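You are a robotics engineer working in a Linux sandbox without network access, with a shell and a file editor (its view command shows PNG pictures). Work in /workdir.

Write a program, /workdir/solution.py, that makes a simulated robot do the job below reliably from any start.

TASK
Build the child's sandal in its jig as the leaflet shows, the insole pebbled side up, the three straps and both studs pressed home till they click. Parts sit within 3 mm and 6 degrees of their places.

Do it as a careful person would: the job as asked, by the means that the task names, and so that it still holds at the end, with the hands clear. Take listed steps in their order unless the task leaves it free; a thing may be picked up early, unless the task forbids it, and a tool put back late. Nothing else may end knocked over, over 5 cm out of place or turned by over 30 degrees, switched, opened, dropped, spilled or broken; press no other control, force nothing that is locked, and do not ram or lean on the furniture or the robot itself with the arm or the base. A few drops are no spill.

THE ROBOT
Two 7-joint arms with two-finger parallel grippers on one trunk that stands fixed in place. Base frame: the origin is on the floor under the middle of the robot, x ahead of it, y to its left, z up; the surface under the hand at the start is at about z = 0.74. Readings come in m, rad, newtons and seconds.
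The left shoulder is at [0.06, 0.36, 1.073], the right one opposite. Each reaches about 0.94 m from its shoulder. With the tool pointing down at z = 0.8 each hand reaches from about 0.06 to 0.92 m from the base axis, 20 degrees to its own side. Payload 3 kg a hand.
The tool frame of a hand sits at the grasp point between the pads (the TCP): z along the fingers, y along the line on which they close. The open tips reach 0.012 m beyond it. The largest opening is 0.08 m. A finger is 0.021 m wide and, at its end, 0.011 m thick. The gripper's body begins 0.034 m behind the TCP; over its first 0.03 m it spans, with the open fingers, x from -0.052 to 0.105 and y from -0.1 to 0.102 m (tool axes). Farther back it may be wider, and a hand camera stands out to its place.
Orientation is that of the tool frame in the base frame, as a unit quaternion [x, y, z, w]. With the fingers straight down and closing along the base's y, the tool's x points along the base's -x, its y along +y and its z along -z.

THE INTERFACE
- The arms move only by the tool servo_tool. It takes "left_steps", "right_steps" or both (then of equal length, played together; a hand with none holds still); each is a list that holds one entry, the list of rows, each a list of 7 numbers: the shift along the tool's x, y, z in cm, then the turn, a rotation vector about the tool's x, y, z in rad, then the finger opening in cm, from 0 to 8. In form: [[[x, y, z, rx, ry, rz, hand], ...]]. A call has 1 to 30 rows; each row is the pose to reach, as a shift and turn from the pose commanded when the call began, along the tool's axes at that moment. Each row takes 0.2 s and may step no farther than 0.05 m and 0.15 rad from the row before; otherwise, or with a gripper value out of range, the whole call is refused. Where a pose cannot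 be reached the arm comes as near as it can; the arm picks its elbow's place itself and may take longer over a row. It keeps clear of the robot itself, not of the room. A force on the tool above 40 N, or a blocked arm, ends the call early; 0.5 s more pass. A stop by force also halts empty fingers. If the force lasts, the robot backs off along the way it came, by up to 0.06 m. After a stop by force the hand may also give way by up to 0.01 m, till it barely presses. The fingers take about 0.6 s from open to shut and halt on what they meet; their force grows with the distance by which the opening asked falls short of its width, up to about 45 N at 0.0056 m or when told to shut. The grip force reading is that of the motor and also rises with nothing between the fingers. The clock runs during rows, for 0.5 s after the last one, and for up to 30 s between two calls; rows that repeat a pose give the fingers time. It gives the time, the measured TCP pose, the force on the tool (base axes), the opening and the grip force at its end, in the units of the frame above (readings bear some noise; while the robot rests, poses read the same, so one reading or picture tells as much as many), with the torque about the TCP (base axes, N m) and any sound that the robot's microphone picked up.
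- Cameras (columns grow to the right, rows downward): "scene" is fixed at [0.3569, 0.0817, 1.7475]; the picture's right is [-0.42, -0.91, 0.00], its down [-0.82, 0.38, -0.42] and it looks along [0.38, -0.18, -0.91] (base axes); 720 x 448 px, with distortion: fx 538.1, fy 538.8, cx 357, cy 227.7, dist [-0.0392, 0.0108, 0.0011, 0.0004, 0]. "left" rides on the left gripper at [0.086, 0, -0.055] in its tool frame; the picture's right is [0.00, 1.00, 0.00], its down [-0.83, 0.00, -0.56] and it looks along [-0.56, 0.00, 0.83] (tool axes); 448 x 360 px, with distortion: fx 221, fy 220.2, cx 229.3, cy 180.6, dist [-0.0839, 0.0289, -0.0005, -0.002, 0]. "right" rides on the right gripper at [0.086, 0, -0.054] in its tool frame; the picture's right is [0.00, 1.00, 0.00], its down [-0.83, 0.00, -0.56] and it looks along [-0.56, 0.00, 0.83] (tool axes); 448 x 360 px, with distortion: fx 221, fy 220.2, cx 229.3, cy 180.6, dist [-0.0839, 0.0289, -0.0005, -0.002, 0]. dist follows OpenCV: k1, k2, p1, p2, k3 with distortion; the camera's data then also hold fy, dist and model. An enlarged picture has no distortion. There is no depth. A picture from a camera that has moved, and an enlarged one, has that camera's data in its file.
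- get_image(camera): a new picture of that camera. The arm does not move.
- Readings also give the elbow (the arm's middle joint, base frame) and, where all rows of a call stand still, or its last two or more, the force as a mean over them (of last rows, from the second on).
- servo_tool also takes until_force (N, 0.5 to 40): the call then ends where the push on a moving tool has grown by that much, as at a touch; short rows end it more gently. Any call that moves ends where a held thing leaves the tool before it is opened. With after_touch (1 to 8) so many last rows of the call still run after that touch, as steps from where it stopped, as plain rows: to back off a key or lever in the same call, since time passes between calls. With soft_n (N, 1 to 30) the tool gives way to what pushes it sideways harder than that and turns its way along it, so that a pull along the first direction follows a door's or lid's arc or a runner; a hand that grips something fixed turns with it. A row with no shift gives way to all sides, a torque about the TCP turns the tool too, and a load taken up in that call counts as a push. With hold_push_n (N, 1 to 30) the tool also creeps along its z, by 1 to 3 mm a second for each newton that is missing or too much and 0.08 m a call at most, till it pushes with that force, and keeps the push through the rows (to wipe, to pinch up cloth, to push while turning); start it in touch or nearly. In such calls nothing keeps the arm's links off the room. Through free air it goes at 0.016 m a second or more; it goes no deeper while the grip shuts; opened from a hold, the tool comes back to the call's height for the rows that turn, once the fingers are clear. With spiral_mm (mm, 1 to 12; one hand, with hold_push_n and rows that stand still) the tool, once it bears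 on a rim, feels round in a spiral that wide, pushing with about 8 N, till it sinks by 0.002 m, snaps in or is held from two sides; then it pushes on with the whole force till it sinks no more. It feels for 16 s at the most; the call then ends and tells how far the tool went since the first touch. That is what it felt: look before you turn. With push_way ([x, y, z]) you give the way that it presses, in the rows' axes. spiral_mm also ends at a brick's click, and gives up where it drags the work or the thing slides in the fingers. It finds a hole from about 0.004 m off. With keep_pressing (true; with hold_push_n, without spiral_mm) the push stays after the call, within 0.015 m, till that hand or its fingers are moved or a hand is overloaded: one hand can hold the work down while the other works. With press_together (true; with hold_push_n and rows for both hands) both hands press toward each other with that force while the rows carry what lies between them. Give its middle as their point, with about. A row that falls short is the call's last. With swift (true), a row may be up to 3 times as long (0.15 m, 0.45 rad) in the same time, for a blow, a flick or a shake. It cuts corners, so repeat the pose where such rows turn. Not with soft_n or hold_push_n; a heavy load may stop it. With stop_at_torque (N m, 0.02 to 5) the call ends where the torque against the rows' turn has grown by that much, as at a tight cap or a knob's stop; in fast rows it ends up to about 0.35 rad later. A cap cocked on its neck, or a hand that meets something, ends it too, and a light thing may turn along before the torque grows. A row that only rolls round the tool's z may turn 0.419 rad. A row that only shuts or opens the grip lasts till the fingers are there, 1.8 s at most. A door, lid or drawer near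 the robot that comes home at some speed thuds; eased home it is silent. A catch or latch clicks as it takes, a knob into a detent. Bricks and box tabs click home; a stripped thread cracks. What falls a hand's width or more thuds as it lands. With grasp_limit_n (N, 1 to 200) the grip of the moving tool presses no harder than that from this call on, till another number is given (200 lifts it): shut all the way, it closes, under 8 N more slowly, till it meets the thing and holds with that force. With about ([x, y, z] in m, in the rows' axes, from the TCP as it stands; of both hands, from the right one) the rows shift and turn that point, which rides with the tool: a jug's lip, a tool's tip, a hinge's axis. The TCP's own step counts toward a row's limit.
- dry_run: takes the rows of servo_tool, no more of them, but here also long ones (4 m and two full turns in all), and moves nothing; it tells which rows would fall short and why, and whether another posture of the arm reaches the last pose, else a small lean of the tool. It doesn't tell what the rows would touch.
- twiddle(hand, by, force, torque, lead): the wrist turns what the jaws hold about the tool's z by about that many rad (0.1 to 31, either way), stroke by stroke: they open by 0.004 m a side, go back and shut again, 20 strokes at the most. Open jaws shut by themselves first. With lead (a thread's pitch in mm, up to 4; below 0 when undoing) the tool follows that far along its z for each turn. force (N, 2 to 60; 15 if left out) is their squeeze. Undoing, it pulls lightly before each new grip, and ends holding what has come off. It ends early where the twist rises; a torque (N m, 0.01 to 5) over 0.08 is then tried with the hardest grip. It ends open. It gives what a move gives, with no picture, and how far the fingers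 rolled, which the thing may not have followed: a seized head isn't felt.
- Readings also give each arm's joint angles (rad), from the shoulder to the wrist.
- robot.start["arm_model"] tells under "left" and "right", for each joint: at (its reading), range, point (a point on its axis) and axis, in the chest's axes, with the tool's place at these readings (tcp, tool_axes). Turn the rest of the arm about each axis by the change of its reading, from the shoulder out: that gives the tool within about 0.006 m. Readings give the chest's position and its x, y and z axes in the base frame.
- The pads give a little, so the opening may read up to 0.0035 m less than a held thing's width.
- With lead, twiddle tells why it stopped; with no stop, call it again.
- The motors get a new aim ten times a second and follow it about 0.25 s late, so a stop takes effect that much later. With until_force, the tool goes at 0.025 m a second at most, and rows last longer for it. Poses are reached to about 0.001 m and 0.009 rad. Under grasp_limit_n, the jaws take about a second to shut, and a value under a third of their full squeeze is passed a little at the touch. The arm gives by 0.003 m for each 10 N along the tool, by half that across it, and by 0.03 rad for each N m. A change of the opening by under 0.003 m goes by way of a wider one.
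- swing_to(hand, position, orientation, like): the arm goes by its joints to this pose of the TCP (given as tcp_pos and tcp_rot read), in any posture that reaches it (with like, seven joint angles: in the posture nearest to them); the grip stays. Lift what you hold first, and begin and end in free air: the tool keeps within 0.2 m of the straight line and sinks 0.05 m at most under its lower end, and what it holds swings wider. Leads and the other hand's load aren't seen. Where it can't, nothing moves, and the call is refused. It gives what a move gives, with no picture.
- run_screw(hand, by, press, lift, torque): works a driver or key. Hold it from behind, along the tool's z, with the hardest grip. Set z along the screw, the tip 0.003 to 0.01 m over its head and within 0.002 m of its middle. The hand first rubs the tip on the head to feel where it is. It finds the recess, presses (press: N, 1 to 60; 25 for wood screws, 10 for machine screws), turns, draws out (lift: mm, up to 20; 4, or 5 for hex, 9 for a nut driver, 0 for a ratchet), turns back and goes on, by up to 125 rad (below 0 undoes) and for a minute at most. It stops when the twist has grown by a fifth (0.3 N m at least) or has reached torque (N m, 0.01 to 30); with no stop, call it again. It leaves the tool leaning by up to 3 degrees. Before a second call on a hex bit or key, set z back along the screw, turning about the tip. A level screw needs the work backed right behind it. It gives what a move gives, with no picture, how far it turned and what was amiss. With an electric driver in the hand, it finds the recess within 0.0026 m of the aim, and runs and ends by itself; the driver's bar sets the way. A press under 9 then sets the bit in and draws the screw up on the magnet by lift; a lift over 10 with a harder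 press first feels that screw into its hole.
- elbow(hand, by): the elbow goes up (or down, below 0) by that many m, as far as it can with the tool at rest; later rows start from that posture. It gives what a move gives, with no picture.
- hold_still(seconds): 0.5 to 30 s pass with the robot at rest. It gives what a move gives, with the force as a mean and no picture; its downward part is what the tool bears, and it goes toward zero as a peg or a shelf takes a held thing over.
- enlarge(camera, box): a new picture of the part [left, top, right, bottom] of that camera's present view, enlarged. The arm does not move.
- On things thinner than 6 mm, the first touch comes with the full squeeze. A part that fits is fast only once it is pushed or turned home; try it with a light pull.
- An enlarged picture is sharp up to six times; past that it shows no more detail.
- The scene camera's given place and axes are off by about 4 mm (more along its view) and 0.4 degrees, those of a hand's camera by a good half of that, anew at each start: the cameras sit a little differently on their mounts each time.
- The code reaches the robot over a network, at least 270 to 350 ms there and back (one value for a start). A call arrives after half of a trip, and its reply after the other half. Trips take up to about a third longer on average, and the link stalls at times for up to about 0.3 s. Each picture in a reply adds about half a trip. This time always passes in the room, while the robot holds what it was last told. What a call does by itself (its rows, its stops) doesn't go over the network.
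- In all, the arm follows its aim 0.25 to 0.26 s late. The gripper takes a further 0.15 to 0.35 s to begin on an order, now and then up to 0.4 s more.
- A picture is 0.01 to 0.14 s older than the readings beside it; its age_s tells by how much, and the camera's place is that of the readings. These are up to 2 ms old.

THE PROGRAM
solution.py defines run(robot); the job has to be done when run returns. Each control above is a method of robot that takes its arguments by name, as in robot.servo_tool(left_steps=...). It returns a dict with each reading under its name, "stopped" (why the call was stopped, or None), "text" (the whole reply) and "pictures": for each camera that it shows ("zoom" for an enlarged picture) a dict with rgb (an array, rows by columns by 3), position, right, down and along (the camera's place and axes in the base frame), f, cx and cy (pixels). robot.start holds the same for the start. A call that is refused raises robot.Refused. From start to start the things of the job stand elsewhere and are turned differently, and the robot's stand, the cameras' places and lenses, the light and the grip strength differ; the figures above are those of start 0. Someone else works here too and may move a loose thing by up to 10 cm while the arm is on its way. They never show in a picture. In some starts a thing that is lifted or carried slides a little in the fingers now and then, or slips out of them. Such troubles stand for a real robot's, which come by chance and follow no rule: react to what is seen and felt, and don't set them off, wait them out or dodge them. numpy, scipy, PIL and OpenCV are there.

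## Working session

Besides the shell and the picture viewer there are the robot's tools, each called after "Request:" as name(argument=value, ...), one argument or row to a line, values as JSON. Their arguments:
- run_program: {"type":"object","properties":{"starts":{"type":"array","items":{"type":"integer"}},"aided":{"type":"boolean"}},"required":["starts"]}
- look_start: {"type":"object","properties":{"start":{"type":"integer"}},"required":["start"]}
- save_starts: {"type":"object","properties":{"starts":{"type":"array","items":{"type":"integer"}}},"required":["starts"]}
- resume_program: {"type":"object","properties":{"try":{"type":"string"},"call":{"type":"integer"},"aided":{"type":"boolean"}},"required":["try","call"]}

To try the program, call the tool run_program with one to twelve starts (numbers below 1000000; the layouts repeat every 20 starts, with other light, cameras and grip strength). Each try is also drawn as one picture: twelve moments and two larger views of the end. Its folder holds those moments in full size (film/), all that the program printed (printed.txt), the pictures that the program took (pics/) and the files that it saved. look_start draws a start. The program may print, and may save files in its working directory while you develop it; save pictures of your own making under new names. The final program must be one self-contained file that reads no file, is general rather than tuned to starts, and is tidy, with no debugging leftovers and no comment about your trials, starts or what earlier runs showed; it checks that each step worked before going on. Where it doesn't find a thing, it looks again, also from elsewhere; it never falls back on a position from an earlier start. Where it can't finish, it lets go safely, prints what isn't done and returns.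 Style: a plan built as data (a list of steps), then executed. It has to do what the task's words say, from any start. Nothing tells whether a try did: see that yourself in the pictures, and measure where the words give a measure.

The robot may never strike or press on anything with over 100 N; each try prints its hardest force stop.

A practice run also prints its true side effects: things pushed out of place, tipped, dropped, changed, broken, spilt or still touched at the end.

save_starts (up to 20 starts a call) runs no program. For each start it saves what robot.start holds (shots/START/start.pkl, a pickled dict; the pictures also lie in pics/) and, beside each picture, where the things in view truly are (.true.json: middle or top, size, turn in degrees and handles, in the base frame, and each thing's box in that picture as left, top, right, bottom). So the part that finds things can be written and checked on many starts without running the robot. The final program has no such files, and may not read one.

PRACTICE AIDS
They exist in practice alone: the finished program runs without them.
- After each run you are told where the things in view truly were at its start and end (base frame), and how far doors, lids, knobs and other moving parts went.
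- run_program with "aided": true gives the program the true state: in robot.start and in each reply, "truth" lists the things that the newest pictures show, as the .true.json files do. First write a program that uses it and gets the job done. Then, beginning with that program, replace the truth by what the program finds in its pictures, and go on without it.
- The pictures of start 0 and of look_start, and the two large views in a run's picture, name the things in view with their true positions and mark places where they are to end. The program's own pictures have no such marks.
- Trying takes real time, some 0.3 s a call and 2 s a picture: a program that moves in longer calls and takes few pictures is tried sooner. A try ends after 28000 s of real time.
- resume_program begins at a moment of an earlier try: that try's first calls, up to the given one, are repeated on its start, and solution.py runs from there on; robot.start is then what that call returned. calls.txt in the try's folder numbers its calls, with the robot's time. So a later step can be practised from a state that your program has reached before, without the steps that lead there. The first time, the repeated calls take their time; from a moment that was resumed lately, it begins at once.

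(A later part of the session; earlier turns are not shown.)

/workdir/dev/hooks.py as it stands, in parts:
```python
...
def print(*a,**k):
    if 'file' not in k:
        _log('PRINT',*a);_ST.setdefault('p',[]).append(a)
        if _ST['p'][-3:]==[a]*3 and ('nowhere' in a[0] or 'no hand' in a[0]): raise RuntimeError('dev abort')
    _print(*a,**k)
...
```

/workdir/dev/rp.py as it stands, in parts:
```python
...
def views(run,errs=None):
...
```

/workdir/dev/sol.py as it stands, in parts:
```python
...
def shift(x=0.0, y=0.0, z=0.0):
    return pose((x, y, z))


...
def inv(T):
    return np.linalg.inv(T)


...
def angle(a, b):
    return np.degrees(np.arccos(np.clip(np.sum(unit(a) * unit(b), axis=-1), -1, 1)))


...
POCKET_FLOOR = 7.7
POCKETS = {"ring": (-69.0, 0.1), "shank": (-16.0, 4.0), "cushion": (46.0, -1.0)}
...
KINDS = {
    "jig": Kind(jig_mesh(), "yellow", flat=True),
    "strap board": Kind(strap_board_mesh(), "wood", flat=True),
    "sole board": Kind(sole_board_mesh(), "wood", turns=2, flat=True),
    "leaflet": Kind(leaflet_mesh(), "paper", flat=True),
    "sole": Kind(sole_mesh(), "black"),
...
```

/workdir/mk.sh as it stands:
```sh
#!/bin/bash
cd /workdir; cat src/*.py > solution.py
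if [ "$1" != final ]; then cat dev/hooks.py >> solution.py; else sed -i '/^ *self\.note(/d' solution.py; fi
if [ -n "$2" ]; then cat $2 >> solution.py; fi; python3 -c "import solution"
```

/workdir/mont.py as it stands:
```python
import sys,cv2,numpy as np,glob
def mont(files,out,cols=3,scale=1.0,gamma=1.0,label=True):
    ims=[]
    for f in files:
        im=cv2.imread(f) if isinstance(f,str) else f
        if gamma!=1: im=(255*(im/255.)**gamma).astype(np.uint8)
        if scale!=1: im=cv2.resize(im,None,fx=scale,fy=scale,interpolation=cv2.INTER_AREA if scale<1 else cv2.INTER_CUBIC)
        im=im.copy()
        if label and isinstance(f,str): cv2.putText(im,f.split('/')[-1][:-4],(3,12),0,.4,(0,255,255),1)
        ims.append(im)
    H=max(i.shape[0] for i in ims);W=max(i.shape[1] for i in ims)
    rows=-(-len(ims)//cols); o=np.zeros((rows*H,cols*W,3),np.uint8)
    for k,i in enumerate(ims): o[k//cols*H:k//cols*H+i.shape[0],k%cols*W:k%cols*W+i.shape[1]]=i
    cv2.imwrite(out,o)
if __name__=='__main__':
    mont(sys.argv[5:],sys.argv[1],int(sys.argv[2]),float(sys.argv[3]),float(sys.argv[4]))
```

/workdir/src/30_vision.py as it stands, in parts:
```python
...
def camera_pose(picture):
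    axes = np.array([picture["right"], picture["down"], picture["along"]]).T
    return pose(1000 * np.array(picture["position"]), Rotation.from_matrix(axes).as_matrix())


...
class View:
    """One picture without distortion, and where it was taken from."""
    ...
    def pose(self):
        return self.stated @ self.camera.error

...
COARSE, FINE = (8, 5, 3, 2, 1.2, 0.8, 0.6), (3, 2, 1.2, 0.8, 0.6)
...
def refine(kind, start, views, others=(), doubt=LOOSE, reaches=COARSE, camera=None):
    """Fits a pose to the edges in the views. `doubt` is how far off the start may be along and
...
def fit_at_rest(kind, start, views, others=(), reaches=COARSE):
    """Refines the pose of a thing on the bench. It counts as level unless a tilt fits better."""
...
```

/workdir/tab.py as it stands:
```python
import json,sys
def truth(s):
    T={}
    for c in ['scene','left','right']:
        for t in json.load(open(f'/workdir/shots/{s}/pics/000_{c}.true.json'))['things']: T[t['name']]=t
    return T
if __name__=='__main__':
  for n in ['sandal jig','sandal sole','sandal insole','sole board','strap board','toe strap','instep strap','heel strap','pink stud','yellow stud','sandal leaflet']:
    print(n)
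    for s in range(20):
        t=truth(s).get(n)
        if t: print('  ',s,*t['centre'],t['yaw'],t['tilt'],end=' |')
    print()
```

View /workdir/pics/m.png

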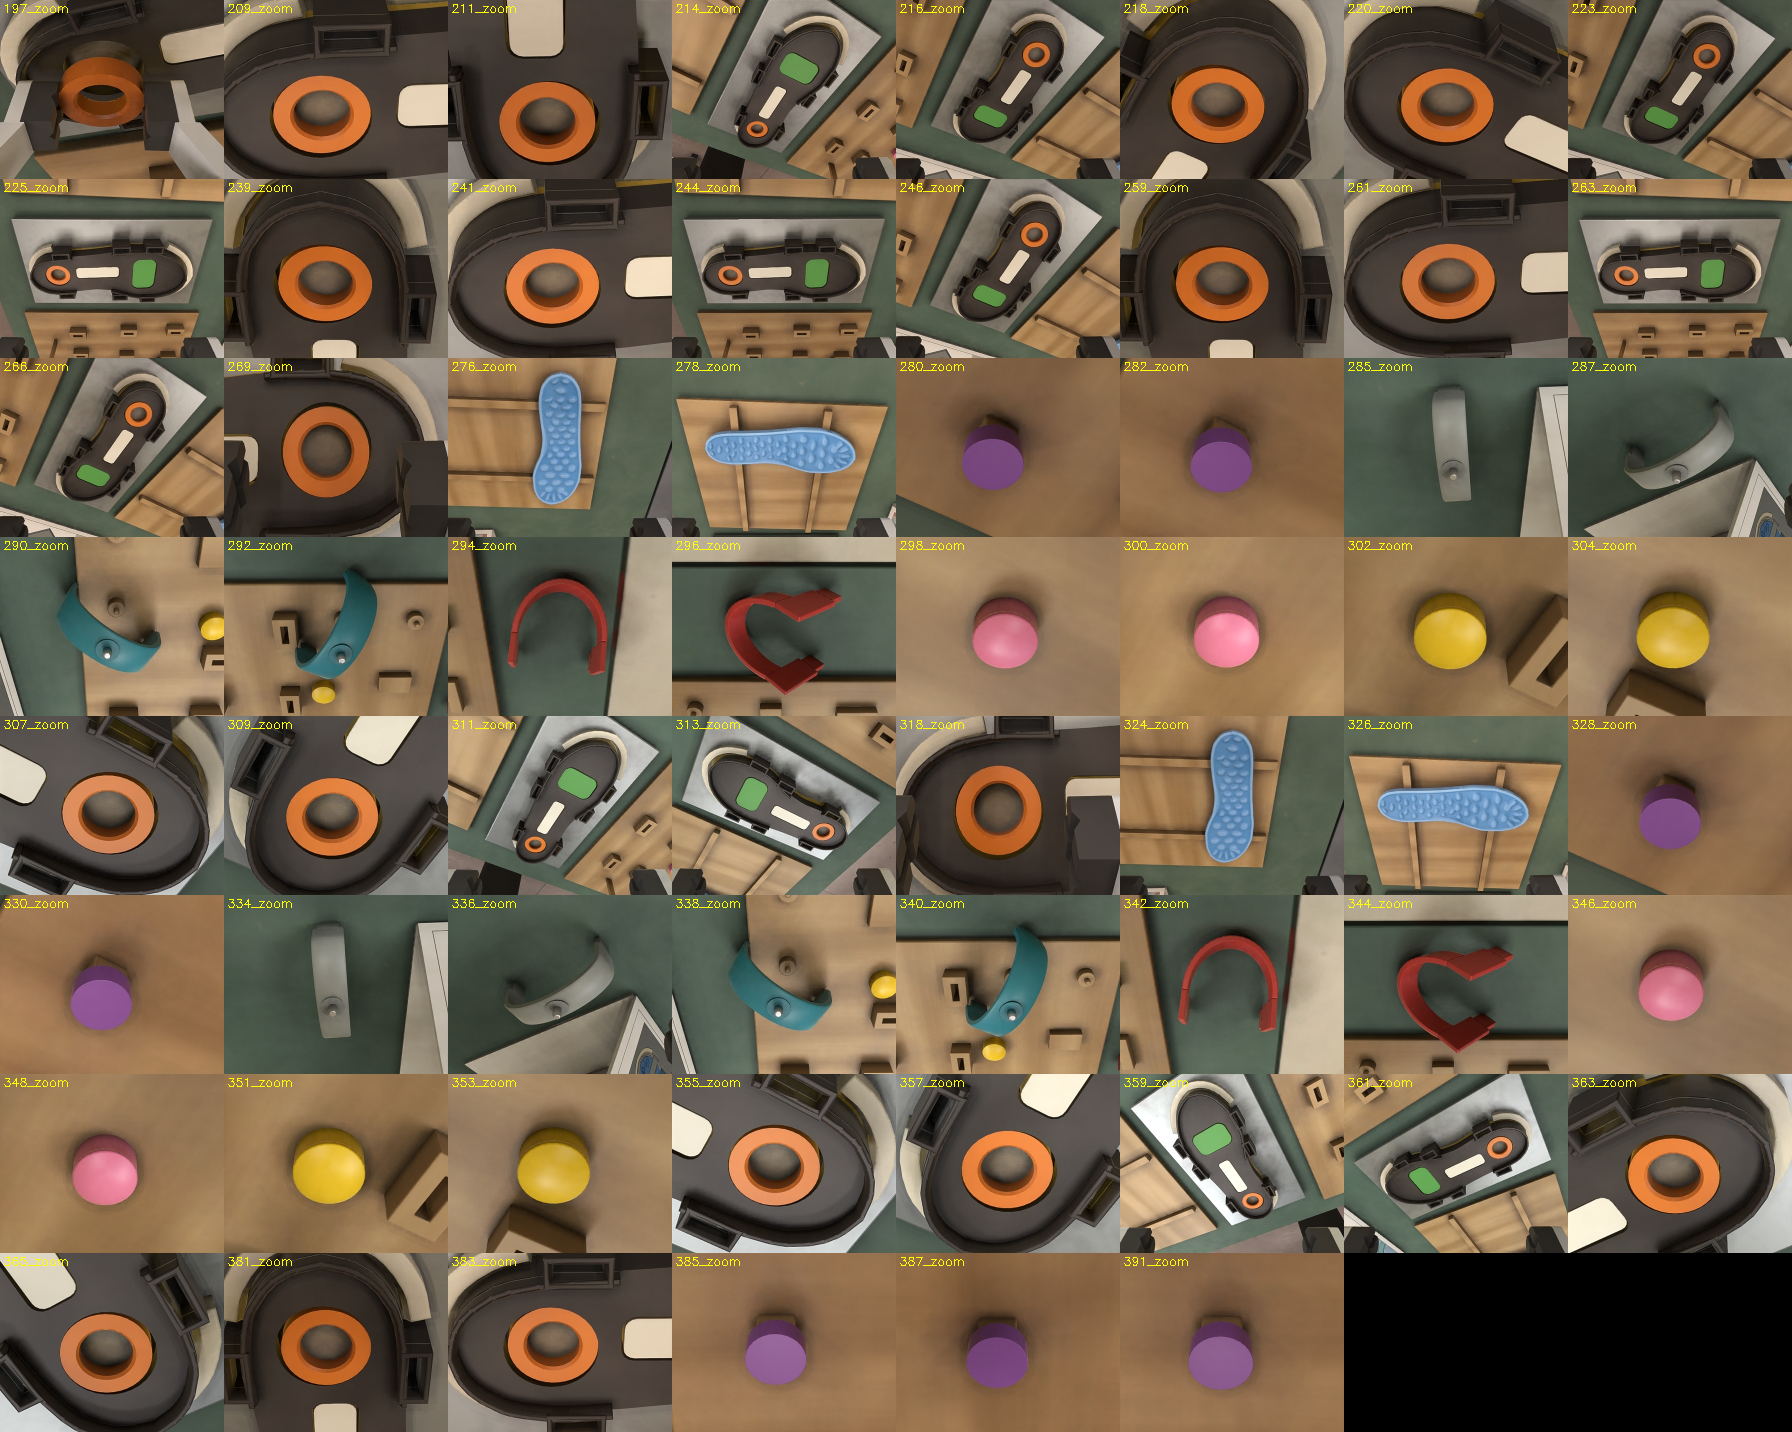

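```bash
cd /workdir; ./mk.sh; cat dev/sum.sh; cat dev/calls.py; cat dev/v1.py; cat dev/rp.py
```

```text
#!/bin/bash
cd /workdir; for d in runs/$1_start*; do f=$d/dev.txt; echo "== ${d#runs/}: snaps $(grep -c 'SOUND.*snap' $f) press $(grep PRESS $f | awk '{print $4}' | tr '\n' ' ') stage $(grep 'plan.*\(stage\|PASS\)' $f | awk '{print $4}' | tr '\n' ' ') false $(grep -c 'measure.*False' $f) $(grep END $f)"; grep -E "SOUND|REFUSED|Traceback" $f | grep -v "heard: snap$" | cut -c1-150; done
from rp import *
from scipy.spatial.transform import Rotation as Ro
R=records(sys.argv[1]);np.set_printoptions(precision=1,suppress=True,linewidth=200)
for k in range(int(sys.argv[2]),min(len(R),int(sys.argv[3])+1)):
    n,a,r=R[k]
    if isinstance(r,str): print(k,n,'REFUSED',r);continue
    if n=='servo_tool':
        h='left' if 'left_steps' in a else 'right';rows=np.array(a[h+'_steps'][0])
        print(k,f"{r['clock']:.0f}",h[0],len(rows),np.r_[rows[-1,:3]*10,np.degrees(rows[-1,3:6]),rows[-1,6]*10],'->',1000*np.array(r[h+'_tcp_pos']),np.array(r[h+'_ft_force']),round(1000*r[h+'_opening'],1),*[f'{x}={v}' for x,v in a.items() if 'steps' not in x],(r['stopped'] or '')[:18])
    else: print(k,n,a if n!='enlarge' else a['box'])
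from load import *
from rp import *
V,c=views(sys.argv[1]);ks=list(map(int,sys.argv[2:]))
mont([draw(V[k],[]) for k in ks],'../pics/m.png',min(4,len(ks)),.9)
import sys,pickle,cv2,os,glob,numpy as np
sys.path.insert(0,'/workdir');sys.path.insert(0,'/workdir/dev')
def records(run):
    f=open(glob.glob(f'/workdir/runs/{run}')[0]+'/rec.pkl','rb');R=[]
    while True:
        try: R.append(pickle.load(f))
        except EOFError: return R
def unpack(r):
    r=dict(r);r['pictures']={k:{**p,'rgb':cv2.imdecode(p['rgb'],1)} for k,p in r['pictures'].items()};return r
class End(BaseException): pass
class Replay:
    class Refused(Exception): pass
    def __init__(s,run,upto=10**9):
        s.R=records(run);s.start=unpack(s.R[0][2]);s.k=0;s.upto=upto
    def __getattr__(s,name):
        def call(**kw):
            s.k+=1
            if s.k>=len(s.R) or s.k>s.upto: raise End('end')
            n,a,r=s.R[s.k]
            if n!=name: raise End(f'diverged at {s.k}: {name} vs {n}')
            if isinstance(r,str): raise s.Refused(r)
            return unpack(r)
        return call
def calib_end(run,V):
    n=int([l for l in open(glob.glob(f'/workdir/runs/{run}')[0]+'/dev.txt') if '] sight sole' in l][0][1:].split()[0])
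    return [k for k in V if k<=n][-9]
def views(run,errs=None):
    import load as L
    R=records(run);st=unpack(R[0][2]);cams={h:L.Camera(st['pictures'][h],L.toolof(st,h),80) for h in L.HANDS};V={}
    if errs is None:
        import re
        for l in open(glob.glob(f'/workdir/runs/{run}')[0]+'/dev.txt'):
            if '] jig (' in l: errs=[np.array(eval(x)) for x in re.findall(r'\[[-0-9.,]+\]',l)[-2:]]
    sts=glob.glob(glob.glob(f'/workdir/runs/{run}')[0]+'/state*.pkl')
    if sts:
        for h,e in zip(L.HANDS,pickle.load(open(sts[0],'rb'))['errors']): cams[h].error=e
        errs=[]
    for h,e in zip(L.HANDS,errs or []): cams[h].error=L.nudge(np.eye(4),np.r_[e[:3],np.array(e[3:])/1000],np.zeros(3))
    for h in L.HANDS:
        cams[h].mounts+=[L.inv(L.toolof(r,h))@L.camera_pose(r['pictures'][h]) for n,a,r in R if not isinstance(r,str) and h in r['pictures'] and h+'_tcp_pos' in r]
    for k,(n,a,r) in enumerate(R[1:],1):
        if isinstance(r,str): continue
        st.update(r)
        if n=='enlarge':
            h=a['camera'];V[k]=L.View(cams[h],unpack(r)['pictures']['zoom'],L.toolof(st,h),1000*st[h+'_opening'])
    try:
        n0,_,pl=pickle.load(open(glob.glob(f'/workdir/runs/{run}')[0]+'/meas.pkl','rb'))
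        n0=calib_end(run,V)
        for h in L.HANDS: cams[h].balance([v for k,v in V.items() if 6<k<=n0 and v.camera is cams[h]],L.apply(pl['jig'],L.BARE_PLATE))
    except Exception as e: print('no balance',e)
    return V,cams
def measures(run):
    """(call, name, pose, ok, views, others) of each logged measure"""
    import load as L,re
    d=glob.glob(f'/workdir/runs/{run}')[0];V,c=views(run);M=[]
    f=open(d+'/meas.pkl','rb')
    while True:
        try: M.append(pickle.load(f))
        except EOFError: break
    logs=[m for m in (re.match(r'\[(\d+) \d+s\] measure (.*) (True|False) ',l) for l in open(d+'/dev.txt')) if m]
    for i,((n0,name,places),m) in enumerate(zip(M,logs)):
        n=int(m[1]);after=M[i+1][2].get(name) if i+1<len(M) else None
        yield n,name,places[name],m[3]=='True',[V[j] for j in V if n0<j<=n],[(L.KINDS[k].mesh,a) for k,a in places.items() if k!=name],places
```

Request:
run_program(
  starts=[53,71],
  aided=true,
)

```text
start 53: the program ran to its end; ended at 822 s after 462 calls; force stops 0; side effects: none; picture: runs/030_start53/film.png
truly, at the start (base frame, m): sandal jig middle [0.615, 0.065, 0.751], turned -90.0 degrees; sandal sole middle [0.681, 0.236, 0.77], turned -87.0 degrees; heel ring middle [0.51, -0.245, 0.76], turned -90.0 degrees; heel core middle [0.5, -0.185, 0.76], turned -90.0 degrees; shank middle [0.59, -0.245, 0.76], turned -90.0 degrees; ball cushion middle [0.667, -0.24, 0.76], turned -90.0 degrees; sandal insole middle [0.628, 0.349, 0.762], turned -92.0 degrees; toe strap middle [0.879, -0.256, 0.766], turned 4.0 degrees; instep strap middle [0.74, -0.185, 0.779], turned 148.0 degrees; heel strap middle [0.658, -0.335, 0.752], turned 83.0 degrees; pink stud middle [0.598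, -0.186, 0.754], turned -130.0 degrees; yellow stud middle [0.656, -0.174, 0.754], turned -21.0 degrees; sole board middle [0.626, 0.285, 0.749], turned -92.0 degrees; strap board middle [0.615, -0.155, 0.766], turned -90.0 degrees
truly, at the end (base frame, m): sandal jig middle [0.615, 0.065, 0.751], turned -90.0 degrees; sandal sole middle [0.614, 0.065, 0.763], turned -90.0 degrees; sandal insole middle [0.615, 0.066, 0.772], turned -90.0 degrees; toe strap middle [0.668, 0.065, 0.788], turned 90.0 degrees; instep strap middle [0.628, 0.068, 0.796], turned 90.0 degrees; heel strap middle [0.535, 0.066, 0.791], turned -89.0 degrees; pink stud middle [0.668, 0.065, 0.814], turned 161.0 degrees; yellow stud middle [0.628, 0.068, 0.83], turned 34.0 degrees; yellow-banded insole pair middle [0.494, 0.67, 0.749], turned -177.0 degrees; yellow duster middle [0.601, -0.524, 0.754]; green-banded insole pair middle [0.588, 0.67, 0.749], turned 178.0 degrees; orange-banded insole pair middle [0.682, 0.67, 0.749], turned -178.0 degrees; sole board middle [0.626, 0.285, 0.749], turned -92.0 degrees
The sandal is built.

start 71: the program ran to its end; ended at 875 s after 453 calls; force stops 0; side effects: none; picture: runs/030_start71/film.png
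truly, at the start (base frame, m): sandal jig middle [0.715, 0.065, 0.751], turned -90.0 degrees; sandal sole middle [0.686, 0.224, 0.769], turned 90.0 degrees; heel ring middle [0.61, -0.245, 0.76], turned -90.0 degrees; heel core middle [0.6, -0.185, 0.76], turned -90.0 degrees; shank middle [0.69, -0.245, 0.76], turned -90.0 degrees; ball cushion middle [0.767, -0.24, 0.76], turned -90.0 degrees; sandal insole middle [0.732, 0.35, 0.762], turned -93.0 degrees; toe strap middle [0.86, -0.339, 0.766], turned -31.0 degrees; instep strap middle [0.71, -0.141, 0.782], turned -68.0 degrees; heel strap middle [0.637, -0.065, 0.763], turned 146.0 degrees; pink stud middle [0.804, -0.05, 0.754], turned 136.0 degrees; yellow stud middle [0.725, -0.31, 0.746], turned 111.0 degrees; sole board middle [0.729, 0.285, 0.749], turned -93.0 degrees; strap board middle [0.715, -0.155, 0.766], turned -90.0 degrees
truly, at the end (base frame, m): sandal jig middle [0.715, 0.065, 0.751], turned -90.0 degrees; sandal sole middle [0.714, 0.064, 0.763], turned -90.0 degrees; sandal insole middle [0.715, 0.065, 0.772], turned -90.0 degrees; toe strap middle [0.768, 0.064, 0.788], turned 90.0 degrees; instep strap middle [0.728, 0.066, 0.796], turned -90.0 degrees; heel strap middle [0.635, 0.066, 0.791], turned -90.0 degrees; pink stud middle [0.768, 0.064, 0.814], turned -165.0 degrees; yellow stud middle [0.728, 0.066, 0.83], turned -160.0 degrees; yellow-banded insole pair middle [0.594, 0.67, 0.749], turned -177.0 degrees; yellow duster middle [0.701, -0.524, 0.754]; green-banded insole pair middle [0.688, 0.67, 0.749], turned 178.0 degrees
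The sandal is built.
```

```bash
cd /workdir; dev/sum.sh 030; grep -E "offset|jig \(|check" runs/030_start53/dev.txt | cut -c1-200; echo; cat runs/02[78]_start*/dev.txt | grep -E "offset (ring|core|shank|cushion)" | awk '{print $4,$5}' | tr -d '[]' | tr ',' ' ' | awk '{k=$1; n[k]++; if($2>1.5) big[k]=big[k]" "$2"/"$3} END{for(k in n) print k,n[k],big[k]}'
```

```text
== 030_start53: snaps 5 press core  stage  false 0 [462 822s] END real 716.14 cpu 96.97
== 030_start71: snaps 5 press  stage  false 0 [453 875s] END real 728.77 cpu 96.98
[36 55s] jig (614.9,64.8,752.0) y0.0 t0.0 leaflet (930.1,13.1,872.5) y2.0 t0.0 [4.2,-2.5,-1.1,0.6,-2.4,0.4] [2.6,-1.9,-3.5,-1.3,-0.5,0.1] 9.31
[90 175s] offset sole [0.3,0.1] [0.1,0.2,-0.5] base (614.9,64.8,752.0) y0.0 t0.0
[121 226s] offset cushion [0.8,0.2] [-0.7,-0.2,0.2] base (614.6,64.6,763.0) y0.2 t0.0
[150 274s] offset shank [0.8,0.6] [-0.3,-0.7,-0.1] base (614.7,65.2,763.0) y0.1 t0.0
[180 326s] offset ring [0.5,0.4] [0.3,-0.,0.4] base (613.8,65.3,763.0) y0.2 t0.0
[210 379s] offset core [1.3,11.6] [-0.1,0.3,1.3] base (544.9,65.7,763.7) y0.2 t0.0
[227 414s] offset core [0.8,0.4] [-0.2,0.7,0.1] base (545.0,66.0,763.7) y0.2 t0.0
[235 426s] check cushion [0.9693513514950458, 0.9651493441311293] (np.float64(1.4947033875944875), np.float64(0.6648473564567032))
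[235 426s] check shank [0.9922510770461346, 0.9908785854181352] (np.float64(1.5811057815986769), np.float64(0.2896183305765414))
[235 426s] check ring [0.9045281804105288, 0.8799511533321559] (np.float64(0.6316129214534171), np.float64(0.12049340545068392))
[235 426s] check core [0.9259011228035404, 0.923452448596175] (np.float64(0.7610042090548205), np.float64(4.988263440218189))
[268 479s] offset insole [0.8,0.4] [0.7,0.5,0.1] base (613.4,65.4,763.0) y0.2 t0.0
[308 553s] offset toe strap [0.1,0.4] [-0.1,0.1,-0.5] base (613.8,64.9,763.0) y0.2 t0.0
[348 617s] offset instep strap [0.2,0.3] [0.1,-0.1,-0.1] base (613.4,64.8,763.0) y0.2 t0.0
[385 684s] offset heel strap [0.1,0.3] [0.,-0.,-0.4] base (613.5,64.9,763.0) y0.2 t0.0
[419 741s] offset pink stud [0.9,0.8] [-0.2,0.2,0.9] base (667.9,64.8,784.8) y0.2 t0.0
[453 801s] offset yellow stud [0.7,0.5] [-0.,0.3,0.6] base (627.8,67.6,792.7) y0.2 t0.0
[461 815s] check sole [0.7669425565978608, 0.7292415691163114] (np.float64(0.4543099711723132), np.float64(0.3011920978640754))
[461 815s] check insole [0.885059299242912, 0.8891652181200858] (np.float64(0.5382780417593858), np.float64(0.6950643695145138))
[461 815s] check toe strap [0.8579169584025299, 0.7894030555411932] (np.float64(1.7064567929403498), np.float64(0.005727657355484131))
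[461 815s] check instep strap [0.7731531820209904, 0.7830246903162853] (np.float64(0.9381035312651475), np.float64(0.10640130615363799))
[461 815s] check heel strap [0.8318238784921554, 0.8661197008977115] (np.float64(0.5618989332618928), np.float64(0.3876794874760556))
[461 815s] check pink stud [0.9068700041729931, 0.9267915811131028] (np.float64(0.5555911761186544), np.float64(0.005159560556491169))
[461 815s] check yellow stud [0.8749837676992586, 0.8696512996250733] (np.float64(0.8631930843013905), np.float64(0.22294215843706894))

core 32  1.8/12.5 1.7/17.3
shank 24 
ring 24  2./10.3
cushion 24  3.1/10.5
```

```bash
cd /workdir; cat src/30_vision.py
```

```text
# ---------------------------------------------------------------- pictures

# Colours as segments in (log red/green, log blue/green), balanced on the grey of the fingers.
COLOURS = {
    "grey": ((-0.03, 0.0), (0.03, -0.08)), "mat": ((-0.12, -0.09), (-0.26, -0.17)),
    "wood": ((0.12, -0.19), (0.34, -0.52)), "yellow": ((0.06, -0.55), (0.2, -1.6)),
    "blue": ((-0.17, 0.16), (-0.5, 0.42)), "purple": ((0.16, 0.3), (0.5, 0.75)),
    "green": ((-0.32, -0.36), (-0.7, -0.8)), "orange": ((0.36, -0.38), (0.8, -0.95)),
    "teal": ((-0.28, 0.03), (-1.2, 0.1)), "pink": ((0.22, 0.1), (0.65, 0.2)),
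    "red": ((0.6, -0.1), (1.3, -0.3)), "beige": ((0.04, -0.2), (0.08, -0.3)),
    "dusk": ((0.08, -0.04), (0.16, -0.08)),
}


def colour_gaps(logs):
    """How far each pixel, given as the logarithms of its channels, is from each of the colours."""
    hue, gaps = (logs[..., ::2] - logs[..., 1:2]).astype(np.float32), []
    for a, b in np.array(list(COLOURS.values()), np.float32):
        t = np.clip((hue - a) @ (b - a) / np.sum((b - a) ** 2), 0, 1)
        gaps.append(cv2.magnitude(*cv2.split(hue - a - t[..., None] * (b - a))))
    return np.array(gaps)


def camera_pose(picture):
    axes = np.array([picture["right"], picture["down"], picture["along"]]).T
    return pose(1000 * np.array(picture["position"]), Rotation.from_matrix(axes).as_matrix())


class Camera:
    """A hand camera: its lens, its stated mount, the measured error of that, and its white."""

    def __init__(self, picture, tool, opening):
        self.f, self.middle = picture["f"], np.array([picture["cx"], picture["cy"]])
        self.size = np.array(picture["rgb"].shape[1::-1])
        self.mounts, self.error = [], np.eye(4)
        view = View(self, picture, tool, opening)
        spots = [(10, side * (opening / 2 + 18 + d), -15 - 1.5 * d)
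                 for side in (1, -1) for d in np.linspace(-2, 2, 9)]
        self.white = np.median(sample(view.rgb, view.project(apply(tool, spots))), 0) + 8.0

    def balance(self, views, points):
        """Takes the white from points on the jig's plate, a steadier grey than the fingers'."""
        seen = [sample(view.rgb, view.project(points))[view.unhidden(points, ())] for view in views]
        self.white = (np.median(np.vstack(seen), 0) + 8.0) * (0.86, 0.84, 0.85)

    @property
    def stated_mount(self):
        mean = np.mean(self.mounts, 0)
        return pose(mean[:3, 3], Rotation.from_matrix(mean[:3, :3]).as_matrix())


def sample(image, pixels):
    pixels = np.asarray(pixels, np.float32)
    flat = pixels.reshape(-1, pixels.shape[-2], 2)
    values = cv2.remap(image, flat[..., 0], flat[..., 1], cv2.INTER_LINEAR,
                       borderMode=cv2.BORDER_REPLICATE)
    return values.reshape(pixels.shape[:-1] + image.shape[2:])


class View:
    """One picture without distortion, and where it was taken from."""

    def __init__(self, camera, picture, tool, opening):
        self.camera, self.stated = camera, camera_pose(picture)
        camera.mounts.append(inv(tool) @ self.stated)
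        self.tool = self.stated @ inv(camera.stated_mount)
        self.f, self.middle = picture["f"], np.array([picture["cx"], picture["cy"]])
        self.rgb, self.fingers, self.masks = picture["rgb"], finger_mesh(opening), {}
        self.size = np.array(self.rgb.shape[1::-1])
        if picture.get("dist") is not None:
            lens, ideal = (np.array([[self.f, 0, self.middle[0]], [0, fy, self.middle[1]], Z])
                           for fy in (picture["fy"], self.f))
            self.rgb = cv2.undistort(self.rgb, lens, np.array(picture["dist"], float), None, ideal)
        self.lab = cv2.cvtColor(self.rgb.astype(np.float32) / 255, cv2.COLOR_RGB2Lab)

    @property
    def pose(self):
        return self.stated @ self.camera.error

    @property
    def eye(self):
        return self.pose[:3, 3]

    def project(self, points):
        local = apply(inv(self.pose), points)
        return local[..., :2] / np.maximum(local[..., 2:], 1) * self.f + self.middle

    def inside(self, pixels, margin=0.0):
        return ((pixels >= margin) & (pixels <= self.size - 1 - margin)).all(-1)

    def beside(self, things):
        """The part of the picture that is clear of these (mesh, pose) things."""
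        free = np.ones(self.rgb.shape[:2], np.uint8)
        for mesh, at in things:
            corners = apply(at, mesh.points)
            ahead = apply(inv(self.pose), corners)[:, 2] > 20
            pixels = np.rint(self.project(corners)).astype(np.int32)
            for face in pixels[mesh.faces[ahead[mesh.faces].all(1)]]:
                cv2.fillConvexPoly(free, face, 0)
        return cv2.erode(free, np.ones((5, 5), np.uint8)) > 0

    def mask(self, colour, lenient=False):
        """Where the picture has this colour; for "open", where the fingers leave it free."""
        if not self.masks:
            smooth = cv2.GaussianBlur(self.rgb, (3, 3), 0.6)
            logs, clipped = np.log((smooth + 8.0) / self.camera.white), smooth > 245
            gaps = colour_gaps(logs)
            nearest, light = gaps.argmin(0), logs.mean(-1)
            found = {name: nearest == k for k, name in enumerate(COLOURS)}
            found["blue"] |= clipped[..., 2] & (logs[..., 0] < logs[..., 1] - 0.1)
            found["black"] = (found["grey"] | found["dusk"]) & (light < -0.25)
            found["paper"] = (found["grey"] | found["beige"]) & (light > 0.3)
            found["grey"] = found["grey"] & (light > -0.9)
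            found["steel"] = found["grey"] | found["paper"] | found["dusk"] & (light > 0.3)
            found["shine"] = light > 0.15
            size = 2 * int(np.clip(3 * self.f * self.pose[2, 2] / (TABLE - self.eye[2]), 2, 20)) + 1
            ridge = cv2.morphologyEx(light, cv2.MORPH_TOPHAT, np.ones((size, size), np.uint8))
            found["ridge"] = found["grey"] & (ridge > 0.15)
            found["open"] = self.beside([(self.fingers, self.tool)])
            gaps = np.minimum(gaps, colour_gaps(logs + 0.2 * clipped))
            close = {name: gap < 0.14 for name, gap in zip(COLOURS, gaps)}
            close["black"] = close["grey"] & (light < 0)
            close["steel"] = close["grey"] & (light > -0.9)
            self.masks = {name: (mask, mask | close.get(name, False))
                          for name, mask in found.items()}
        return self.masks[colour][lenient].astype(np.float32)

    def unhidden(self, points, others):
        """Which points are in the picture and not behind the fingers or the (mesh, pose) others."""
        seen = self.inside(self.project(points), 3)
        for mesh, at in [(self.fingers, self.tool), *others]:
            back = inv(at)
            seen[seen] = ~mesh.hides(apply(back, self.eye), apply(back, points[seen]), 2.2)
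        return seen


# ---------------------------------------------------------------- fitting shapes to pictures

@dataclass
class Edges:
    """Points of a shape's edges, each with the line in one picture that it should lie on."""
    view: View
    points: np.ndarray
    targets: np.ndarray
    normals: np.ndarray
    found: np.ndarray
    outline: np.ndarray
    share: float

    def misfit(self, at):
        """Distances from the lines, and their slopes for moves of the point and the camera."""
        view, world = self.view, apply(at, self.points)
        local = apply(inv(view.pose), world)
        error = np.sum((view.project(world) - self.targets) * self.normals, 1)
        slope = np.c_[self.normals, -np.sum(self.normals * local[:, :2], 1) / local[:, 2]]
        return (error * local[:, 2] / view.f, world, slope @ view.pose[:3, :3].T,
                -np.c_[slope, np.cross(local, slope)])


def pixel_size(view, point):
    return apply(inv(view.pose), point)[2] / view.f


def match_edges(view, kind, at, reach, others):
    """Looks across each visible edge of the shape, as far as reach, for an edge in the picture."""
    mesh = kind.mesh
    pixel = pixel_size(view, apply(at, mesh.centre))
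    points, along, outward = mesh.contours(apply(inv(at), view.eye), max(mesh.radius / 45, pixel))
    wanted = outward.any(1) | (pixel < 1) | kind.flat
    keep = wanted.copy()
    keep[keep] = view.unhidden(apply(at, points[keep]), others)
    if pixel <= 0 or keep.sum() < 8:
        return None
    points, along, outward = points[keep], along[keep], outward[keep]
    pixels, ahead, out = (view.project(apply(at, points + 0.1 * d)) for d in (0, along, outward))
    tangent = unit(ahead - pixels)
    normal = np.c_[tangent[:, 1], -tangent[:, 0]]
    normal *= np.where(np.sum((out - pixels) * normal, 1) < 0, -1, 1)[:, None]

    span = np.clip(reach / pixel, 1.5, 60)
    steps = np.arange(-span - 4, span + 4.1, 0.5)
    line = pixels[:, None] + normal[:, None] * steps[:, None]
    side = tangent[:, None] * min(1.5, 0.5 / pixel)
    profile = sum(sample(view.lab, line + k * side) for k in (-1, 0, 1)) / 3
    slope = 2 * np.linalg.norm(ndimage.gaussian_filter1d(profile, 1.4, 1, order=1), axis=2)
    leaves = -8 * ndimage.gaussian_filter1d(sample(view.mask(kind.colour), line), 3, 1, order=1)
    peak = (slope > np.roll(slope, 1, 1)) & (slope >= np.roll(slope, -1, 1))
    peak &= (np.abs(steps) <= span) & view.inside(line, 2) & (slope > 1.3)
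    score = peak * np.minimum(slope, 8) * np.exp(-(steps / span) ** 2)
    score = score * (0.2 + np.clip(leaves, 0, 1) * outward.any(1)[:, None])
    best, rows = np.maximum(score.argmax(1), 1), np.arange(len(score))
    a, b, c = (slope[rows, best + k] for k in (-1, 0, 1))
    offset = steps[best] + np.clip(0.25 * (a - c) / np.minimum(a - 2 * b + c, -1e-6), -0.5, 0.5)
    return Edges(view, points, pixels + normal * offset[:, None], normal, score.max(1) > 0,
                 outward.any(1), keep.sum() / wanted.sum())


@dataclass
class Fit:
    """A pose, and how well each picture bears it out (0 to 1, None where it is not seen)."""
    pose: np.ndarray
    grades: list

    @property
    def grade(self):
        grades = [g for g in self.grades if g is not None]
        if len(grades) < min(2, len(self.grades)):
            return sum(grades) / 3
        return (np.mean(grades) + min(grades)) / 2

    @property
    def level(self):
        return abs(self.pose[2, 2]) > 0.9999

    @property
    def merit(self):
        """The grade, with a bonus for lying level and right side up."""
        return self.grade + 0.04 * self.level + 0.02 * self.pose[2, 2]


LOOSE, LEVEL = (20, 20, 20, 30, 30, 30), (20, 20, 10, 0.005, 0.005, 20)
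SLIDING = (20, 20, 0.002, 0.005, 0.005, 20)
COARSE, FINE = (8, 5, 3, 2, 1.2, 0.8, 0.6), (3, 2, 1.2, 0.8, 0.6)
MOUNT_DOUBT = np.array([2.5, 2.5, 2.5, 0.004, 0.004, 0.004])


def refine(kind, start, views, others=(), doubt=LOOSE, reaches=COARSE, camera=None):
    """Fits a pose to the edges in the views. `doubt` is how far off the start may be along and
    about the base axes. With a camera, the error of its mount is fitted as well."""
    at, centre = start, kind.mesh.centre
    stiffness = np.r_[doubt[:3], np.radians(doubt[3:]), MOUNT_DOUBT] ** -2.0
    for reach in reaches:
        matches = [match_edges(view, kind, at, reach, others) for view in views]
        for _ in range(3):
            about = apply(at, centre)
            strayed = np.r_[about - apply(start, centre), rotvec(at @ inv(start)), np.zeros(6)]
            if camera:
                strayed[6:] = np.r_[camera.error[:3, 3], rotvec(camera.error)]
            normal, pull = np.diag(stiffness), stiffness * strayed
            for edges in filter(None, matches):
                error, world, slope, lens = edges.misfit(at)
                pixel = pixel_size(edges.view, about)
                jacobian = np.c_[slope, np.cross(world - about, slope),
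                                 lens * (edges.view.camera is camera)]
                weight = edges.found / (1 + (error / max(reach / 3, pixel / 2)) ** 2)
                weight *= 40 / max(len(error), 80) / (0.1 ** 2 + (pixel / 3) ** 2)
                normal += jacobian.T @ (jacobian * weight[:, None])
                pull += jacobian.T @ (weight * error)
            step = -np.linalg.solve(normal, pull)
            at = nudge(at, step[:6], about)
            if camera:
                camera.error = camera.error @ nudge(np.eye(4), step[6:], np.zeros(3))
    return Fit(at, [agreement(view, kind, at, others) for view in views])


def agreement(view, kind, at, others=()):
    """The share of the outline that lies on edges, times the share of the surface in colour.
    In its pocket the shank also has to shine, as the empty pocket has the same outline."""
    edges = match_edges(view, kind, at, 1.5, others)
    cloud = kind.mesh.cloud[:500]
    cloud = apply(at, cloud[~kind.mesh.hides(apply(inv(at), view.eye), cloud)])
    cloud = cloud[view.unhidden(cloud, others)]
    if edges is None or edges.outline.sum() < 12 or edges.share < 0.2 or len(cloud) < 10:
        return None
    tolerance = 0.35 + 0.6 * pixel_size(view, apply(at, kind.mesh.centre))
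    on_edge = edges.found * np.exp(-(edges.misfit(at)[0] / tolerance) ** 2)
    coloured = sample(view.mask(kind.colour, True), view.project(cloud)).mean()
    to_pocket = [apply(base, (*POCKETS["shank"], BED)) - apply(at, kind.mesh.centre)
                 for mesh, base in others if mesh is KINDS["sole"].mesh]
    if kind.colour == "steel" and any(np.linalg.norm(way) < 9 for way in to_pocket):
        coloured = min(coloured, 3 * sample(view.mask("shine"), view.project(cloud)).mean())
    return float(np.average(on_edge, weights=edges.outline + 0.3) * min(1, coloured / 0.7)
                 * min(1, 0.4 + 1.5 * edges.share))


def attitudes(kind, tumbled):
    """Orientations to try: standing or lying as usual, or tumbled any way."""
    ups = [Z]
    if tumbled and not kind.flat:
        for tilt in range(15, 91 if kind.flips else 181, 15):
            count = max(1, round(18 * np.sin(np.radians(tilt))))
            ups += [apply(turn(Z, 360 * k / count) @ turn(X, tilt), Z) for k in range(count)]
    step = 15 if len(ups) > 1 else 5
    swing = 180 // kind.turns if kind.turns else 1
    spins = [turn(Z, a) for a in range(-swing, swing, step)]
    turned = (np.array(spins)[:, None] @ np.array([aligned(up, Z) for up in ups])).reshape(-1, 4, 4)
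    return turned[turned[:, 2, 0] > 0.6] if kind.colour == "ridge" else turned


def silhouette_scores(kind, view, near, turned):
    """How well a thing's silhouette in each attitude fills its colour in a view. Gives the scores
    on a grid that faces the camera, and a function that takes offsets from `near` to its cells."""
    mesh, size = kind.mesh, 56
    cell, distance = mesh.radius / 12, np.linalg.norm(near - view.eye)
    frame = aligned(Z, near - view.eye)[:3, :3].astype(np.float32)

    def cells(offsets):
        local = offsets.astype(np.float32) @ frame
        return local[..., :2] / (cell * (1 + local[..., 2:] / distance)) + size // 2

    grid = np.stack(np.meshgrid(np.arange(size), np.arange(size)), -1) - size // 2
    pixels = view.project(near + cell * grid @ frame[:, :2].T)
    blur = max(0.3, 0.4 * cell / abs(pixel_size(view, near)))
    mask = sample(cv2.GaussianBlur(view.mask(kind.colour), (0, 0), blur), pixels)
    known = sample(view.mask("open"), pixels) * view.inside(pixels)
    filled = np.rint(cells(apply(turned, mesh.cloud[:1200] - mesh.centre))).astype(int)
    stamps = np.zeros((len(turned), size, size), np.uint8)
    stamps[np.arange(len(turned))[:, None], filled[..., 1], filled[..., 0]] = 1
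    rings = cv2.dilate(stamps.reshape(-1, size), np.ones((5, 5), np.uint8))
    rings = rings.reshape(stamps.shape) - stamps
    inner, outer = (k / k.sum((1, 2), np.float32, keepdims=True) for k in (stamps, rings))
    spectrum = fft.rfft2(fft.ifftshift(mask * known + 0.3 * (1 - known)).astype(np.float32))
    return fft.irfft2(np.conj(fft.rfft2(inner - outer)) * spectrum), cells


def silhouette_search(kind, views, near, tumbled, count):
    """The poses near a point whose silhouettes best fill the thing's colour in all the views."""
    mesh, turned = kind.mesh, attitudes(kind, tumbled)
    if len(turned) > 150:
        peaks = [sum(silhouette_scores(kind, view, near, some)[0].max((1, 2)) for view in views)
                 for some in np.array_split(turned, len(turned) // 150)]
        turned = turned[np.argsort(-np.concatenate(peaks))[:150]]
    scored = [silhouette_scores(kind, view, near, turned) for view in views]
    across, ranked = mesh.radius / 12 * np.arange(-13, 14), []
    for k, attitude in enumerate(turned):
        lowest = apply(attitude, mesh.points - mesh.centre)[:, 2].min()
        heights = TABLE + np.array([0] if kind.flat else [0, 8, 17, 26, 34]) - lowest - near[2]
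        moves = np.stack(np.meshgrid(across, across, heights), -1).reshape(-1, 3)
        total = sum(sample(scores[k], cells(moves)) for scores, cells in scored) / len(views)
        at = pose(near + moves[total.argmax()]) @ attitude @ pose(-mesh.centre)
        ranked.append((total.max(), at))
    distinct = []
    for score, at in sorted(ranked, key=lambda item: -item[0]):
        if len(distinct) < count and all(mismatch(kind, at, b)[1] > 25 for _, b in distinct):
            distinct.append((score, at))
    return distinct


def mismatch(kind, a, b):
    """How far apart two poses of a thing are, in position and in angle, allowing for symmetry."""
    twins = b @ kind.twins(step=360)
    if kind.turns:
        turned = np.degrees(np.linalg.norm(rotvec(inv(a) @ twins), axis=1)).min()
    else:
        turned = angle(a[:3, 2], twins[:, :3, 2]).min()
    return np.linalg.norm(apply(a, kind.mesh.centre) - apply(b, kind.mesh.centre)), turned


def fit_at_rest(kind, start, views, others=(), reaches=COARSE):
    """Refines the pose of a thing on the bench. It counts as level unless a tilt fits better."""
    if kind.flat:
        return refine(kind, start, views, others, SLIDING, [3 * r for r in reaches[:3]] + [*FINE])
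    fit = refine(kind, start, views, others, LOOSE, reaches)
    for at, steps in ((fit.pose, FINE), (start, reaches)):
        up = at[:3, 2] * (np.sign(at[2, 2]) if kind.flips else 1)
        if angle(up, Z) < 35 and not fit.level:
            upright = nudge(at, np.r_[0, 0, 0, rotvec(aligned(up, Z))], apply(at, kind.mesh.centre))
            fit = best_of(fit, refine(kind, upright, views, others, LEVEL, steps))
    return fit


def best_of(*fits):
    return max(fits, key=lambda fit: fit.merit)


def recognise(kind, views, near, others=(), tumbled=False):
    """The best fit of a thing lying near a point, without a guess at how it is turned."""
    starts = silhouette_search(kind, views, near, tumbled, 5 if tumbled else 2)
    if tumbled and kind.rim:
        starts += silhouette_search(kind.rim, views, near, True, 3)
    return best_of(*(fit_at_rest(kind, at, views, others) for _, at in starts))


def likely_spots(kind, views, covered, inset):
    """Places where the views show a patch of a thing's colour and size, but for the parts of the
    pictures that are covered by the given (mesh, pose) things. `inset` tells how far points lie
    within the edges of the bench; patches are cut in two there."""
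    cell, mesh = 3.0, kind.mesh
    height, width = TABLE + 8 + (mesh.centre[2] - mesh.cloud[:, 2].min()), mesh.radius / cell
    grid = np.stack(np.meshgrid(np.arange(250, 1100, cell), np.arange(-750, 750, cell), [height],
                                indexing="ij"), -1)[:, :, 0]
    votes, voters = 0.0, 0.0
    for view in views:
        pixels = view.project(grid)
        known = sample(view.mask("open"), pixels) * view.inside(pixels)
        coloured = known * sample(view.mask(kind.colour) * view.beside(covered), pixels)
        beneath = view.eye + (grid - view.eye) * (TABLE - view.eye[2]) / (height - view.eye[2])
        patches = ndimage.binary_opening((coloured > 0.5) & (np.abs(inset(beneath)) > 7))
        labels = ndimage.label(patches)[0]
        too_large = np.bincount(labels.ravel()) > 8 * (width + 2) ** 2
        too_large[0] = False
        votes = votes + coloured * ~ndimage.binary_dilation(too_large[labels], iterations=4)
        voters = voters + known
    share = votes / (voters + 1)
    patch = ndimage.gaussian_filter(share, 0.45 * width) - ndimage.gaussian_filter(share, width)
    patch *= np.hypot(grid[..., 0], grid[..., 1] / 2) < 1030
    peaks = np.argwhere((patch == ndimage.maximum_filter(patch, int(1.5 * width))) & (patch > 0.01))
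    spots = grid[tuple(peaks.T)]
    return spots[np.argsort(-patch[tuple(peaks.T)] * np.where(inset(spots) > -30, 1, 0.2))[:6]]
```

```bash
cd /workdir/dev; export OMP_NUM_THREADS=1 OPENBLAS_NUM_THREADS=1; cat load.py; cat > r53.py <<'E'
from load import *
from rp import *
import json
V,cams=views('030_start53')
st=pickle.load(open(sorted(glob.glob('/workdir/runs/030_start53/state*.pkl'),key=lambda s:int(s.split('state')[-1][:-4]))[3],'rb'))
print(st['done'])
def view(n,h):
    p=json.load(open(f'/workdir/runs/029_start53/pics/{n:03d}_zoom.json'));p['rgb']=cv2.imread(f'/workdir/runs/029_start53/pics/{n:03d}_zoom.png')[...,::-1].copy()
    return View(cams[h],p,camera_pose(p)@inv(cams[h].stated_mount),80)
P=st['places'];np.set_printoptions(precision=1,suppress=True)
for h in ('left','right'):
  for pair in ((209,211),(218,220),(239,241),(259,261),(307,309),(355,357),(363,365),(381,383)):
    vs=[view(n,h) for n in pair]
    oth=[(KINDS[k].mesh,a) for k,a in P.items() if k!='ring']
    f=fit_at_rest(KINDS['ring'],P['ring'],vs,oth)
    fl=refine(KINDS['ring'],P['ring'],vs,oth)
    s=refine(KINDS['sole'],P['sole'],vs,[(KINDS[k].mesh,a) for k,a in P.items() if k!='sole'],(1,1,.01,.005,.005,.1),FINE[1:])
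    goal=s.pose@shift(*POCKETS['ring'],POCKET_FLOOR)
    print(h,pair,f.pose[:3,3],round(angle(f.pose[:3,2],Z),1),np.round(f.grade,2),'loose',fl.pose[:3,3],round(angle(fl.pose[:3,2],Z),1),np.round(fl.grade,2),'sole',s.pose[:3,3],round(s.grade,2),'off',(f.pose-goal)[:3,3])
E
python3 r53.py
```

```text
import glob,sys,pickle,time,types
sys.path.insert(0,'/workdir')
from mont import mont
from tab import truth
src=''.join(open(f).read() for f in sorted(glob.glob('/workdir/src/*.py')))
open('/workdir/dev/sol.py','w').write(src)
from sol import *
Builder.note=lambda s,*a:None
NAMES={'jig':'sandal jig','sole':'sandal sole','insole':'sandal insole','cushion':'ball cushion','ring':'heel ring','core':'heel core'}
def toolof(s,h): return pose(1000*np.array(s[h+'_tcp_pos']),Rotation.from_quat(s[h+'_tcp_rot']).as_matrix())
def startviews(s):
    d=pickle.load(open(f'/workdir/shots/{s}/start.pkl','rb'));cams={};vs=[]
    for h in HANDS:
        cams[h]=Camera(d['pictures'][h],toolof(d,h),80);vs.append(View(cams[h],d['pictures'][h],toolof(d,h),80))
    return d,cams,vs
def draw(v,items,sc=1,gamma=.8):
    im=cv2.resize((255*(v.rgb[:,:,::-1]/255.)**gamma).astype(np.uint8),None,fx=sc,fy=sc,interpolation=cv2.INTER_CUBIC)
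    for mesh,at in items:
        p=mesh.contours(apply(inv(at),v.eye),max(.3,3*abs(pixel_size(v,apply(at,mesh.centre)))/sc))[0]
        for u in (v.project(apply(at,p))+.5)*sc-.5:
            if np.abs(u).max()<5000: cv2.circle(im,tuple(np.round(u*8).astype(int).tolist()),5,(0,255,0),-1,cv2.LINE_AA,3)
    return im
def desc(name,at):
    m=KINDS[name].mesh;return f'{np.round(apply(at,m.centre),1)} yaw {np.degrees(np.arctan2(at[1,0],at[0,0])):.1f} tilt {angle(at[:3,2],Z):.1f}'
['shank', 'cushion', 'ring', 'sole']
left (209, 211) [543.3  68.1 768.1] 3.1 0.58 loose [543.3  68.1 768.1] 3.1 0.58 sole [613.8  66.3 752. ] 0.12 off [-1.4  1.9  8.4]
left (218, 220) [543.7  67.8 768.1] 0.0 0.57 loose [543.4  68.  768. ] 3.0 0.56 sole [613.8  66.  752. ] 0.19 off [-1.1  1.9  8.4]
left (239, 241) [543.5  67.8 768.3] 0.0 0.58 loose [543.1  68.  768.2] 3.1 0.58 sole [613.9  66.2 752. ] 0.18 off [-1.4  1.8  8.6]
left (259, 261) [543.7  67.7 767.7] 0.0 0.55 loose [543.4  67.8 767.8] 2.7 0.57 sole [614.1  66.2 752. ] 0.17 off [-1.4  1.5  8. ]
left (307, 309) [543.9  65.8 765.9] 0.0 0.36 loose [541.9  66.8 766.1] 10.3 0.37 sole [613.8  66.1 752. ] 0.15 off [-0.8 -0.2  6.2]
left (355, 357) [545.4  65.1 763.7] 0.0 0.35 loose [544.2  65.7 764.2] 8.9 0.34 sole [613.4  66.2 752. ] 0.17 off [ 1. -1.  4.]
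left (363, 365) [543.4  67.2 764.2] 8.6 0.42 loose [543.4  67.2 764.2] 8.6 0.42 sole [613.7  66.4 752. ] 0.17 off [-1.3  0.9  4.5]
left (381, 383) [545.2  66.8 760.1] 0.6 0.87 loose [545.2  66.8 760.1] 0.6 0.87 sole [613.7  66.  752. ] 0.64 off [0.6 1.  0.3]
right (209, 211) [542.5  68.9 770.8] 0.0 0.39 loose [542.4  69.4 769.7] 6.1 0.29 sole [613.4  66.2 752. ] 0.1 off [-1.9  2.7 11.1]
right (218, 220) [542.6  67.3 770.2] 0.0 0.27 loose [542.8  67.3 770.2] 1.4 0.28 sole [613.6  66.4 752. ] 0.18 off [-2.   1.  10.5]
right (239, 241) [542.3  67.8 770.2] 0.0 0.28 loose [542.   68.  770.2] 2.3 0.28 sole [613.6  66.1 752. ] 0.18 off [-2.4  1.8 10.4]
right (259, 261) [542.4  67.8 769.6] 0.0 0.26 loose [542.1  67.9 769.6] 2.4 0.25 sole [613.5  66.1 752. ] 0.18 off [-2.   1.7  9.9]
right (307, 309) [543.3  67.1 768.2] 3.0 0.58 loose [543.3  67.1 768.2] 3.0 0.58 sole [613.1  65.8 752. ] 0.16 off [-0.8  1.4  8.5]
right (355, 357) [545.1  66.4 766. ] 0.0 0.75 loose [544.7  66.5 766.1] 2.7 0.67 sole [613.6  65.9 752. ] 0.18 off [0.4 0.6 6.3]
right (363, 365) [544.9  66.5 766.1] 0.0 0.78 loose [544.6  66.6 766. ] 2.4 0.69 sole [613.7  66.5 752. ] 0.21 off [0.2 0.  6.4]
right (381, 383) [544.   66.7 761.7] 0.0 0.38 loose [543.8  66.7 761.8] 6.0 0.38 sole [613.7  65.2 752. ] 0.32 off [-0.6  1.5  1.9]
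```

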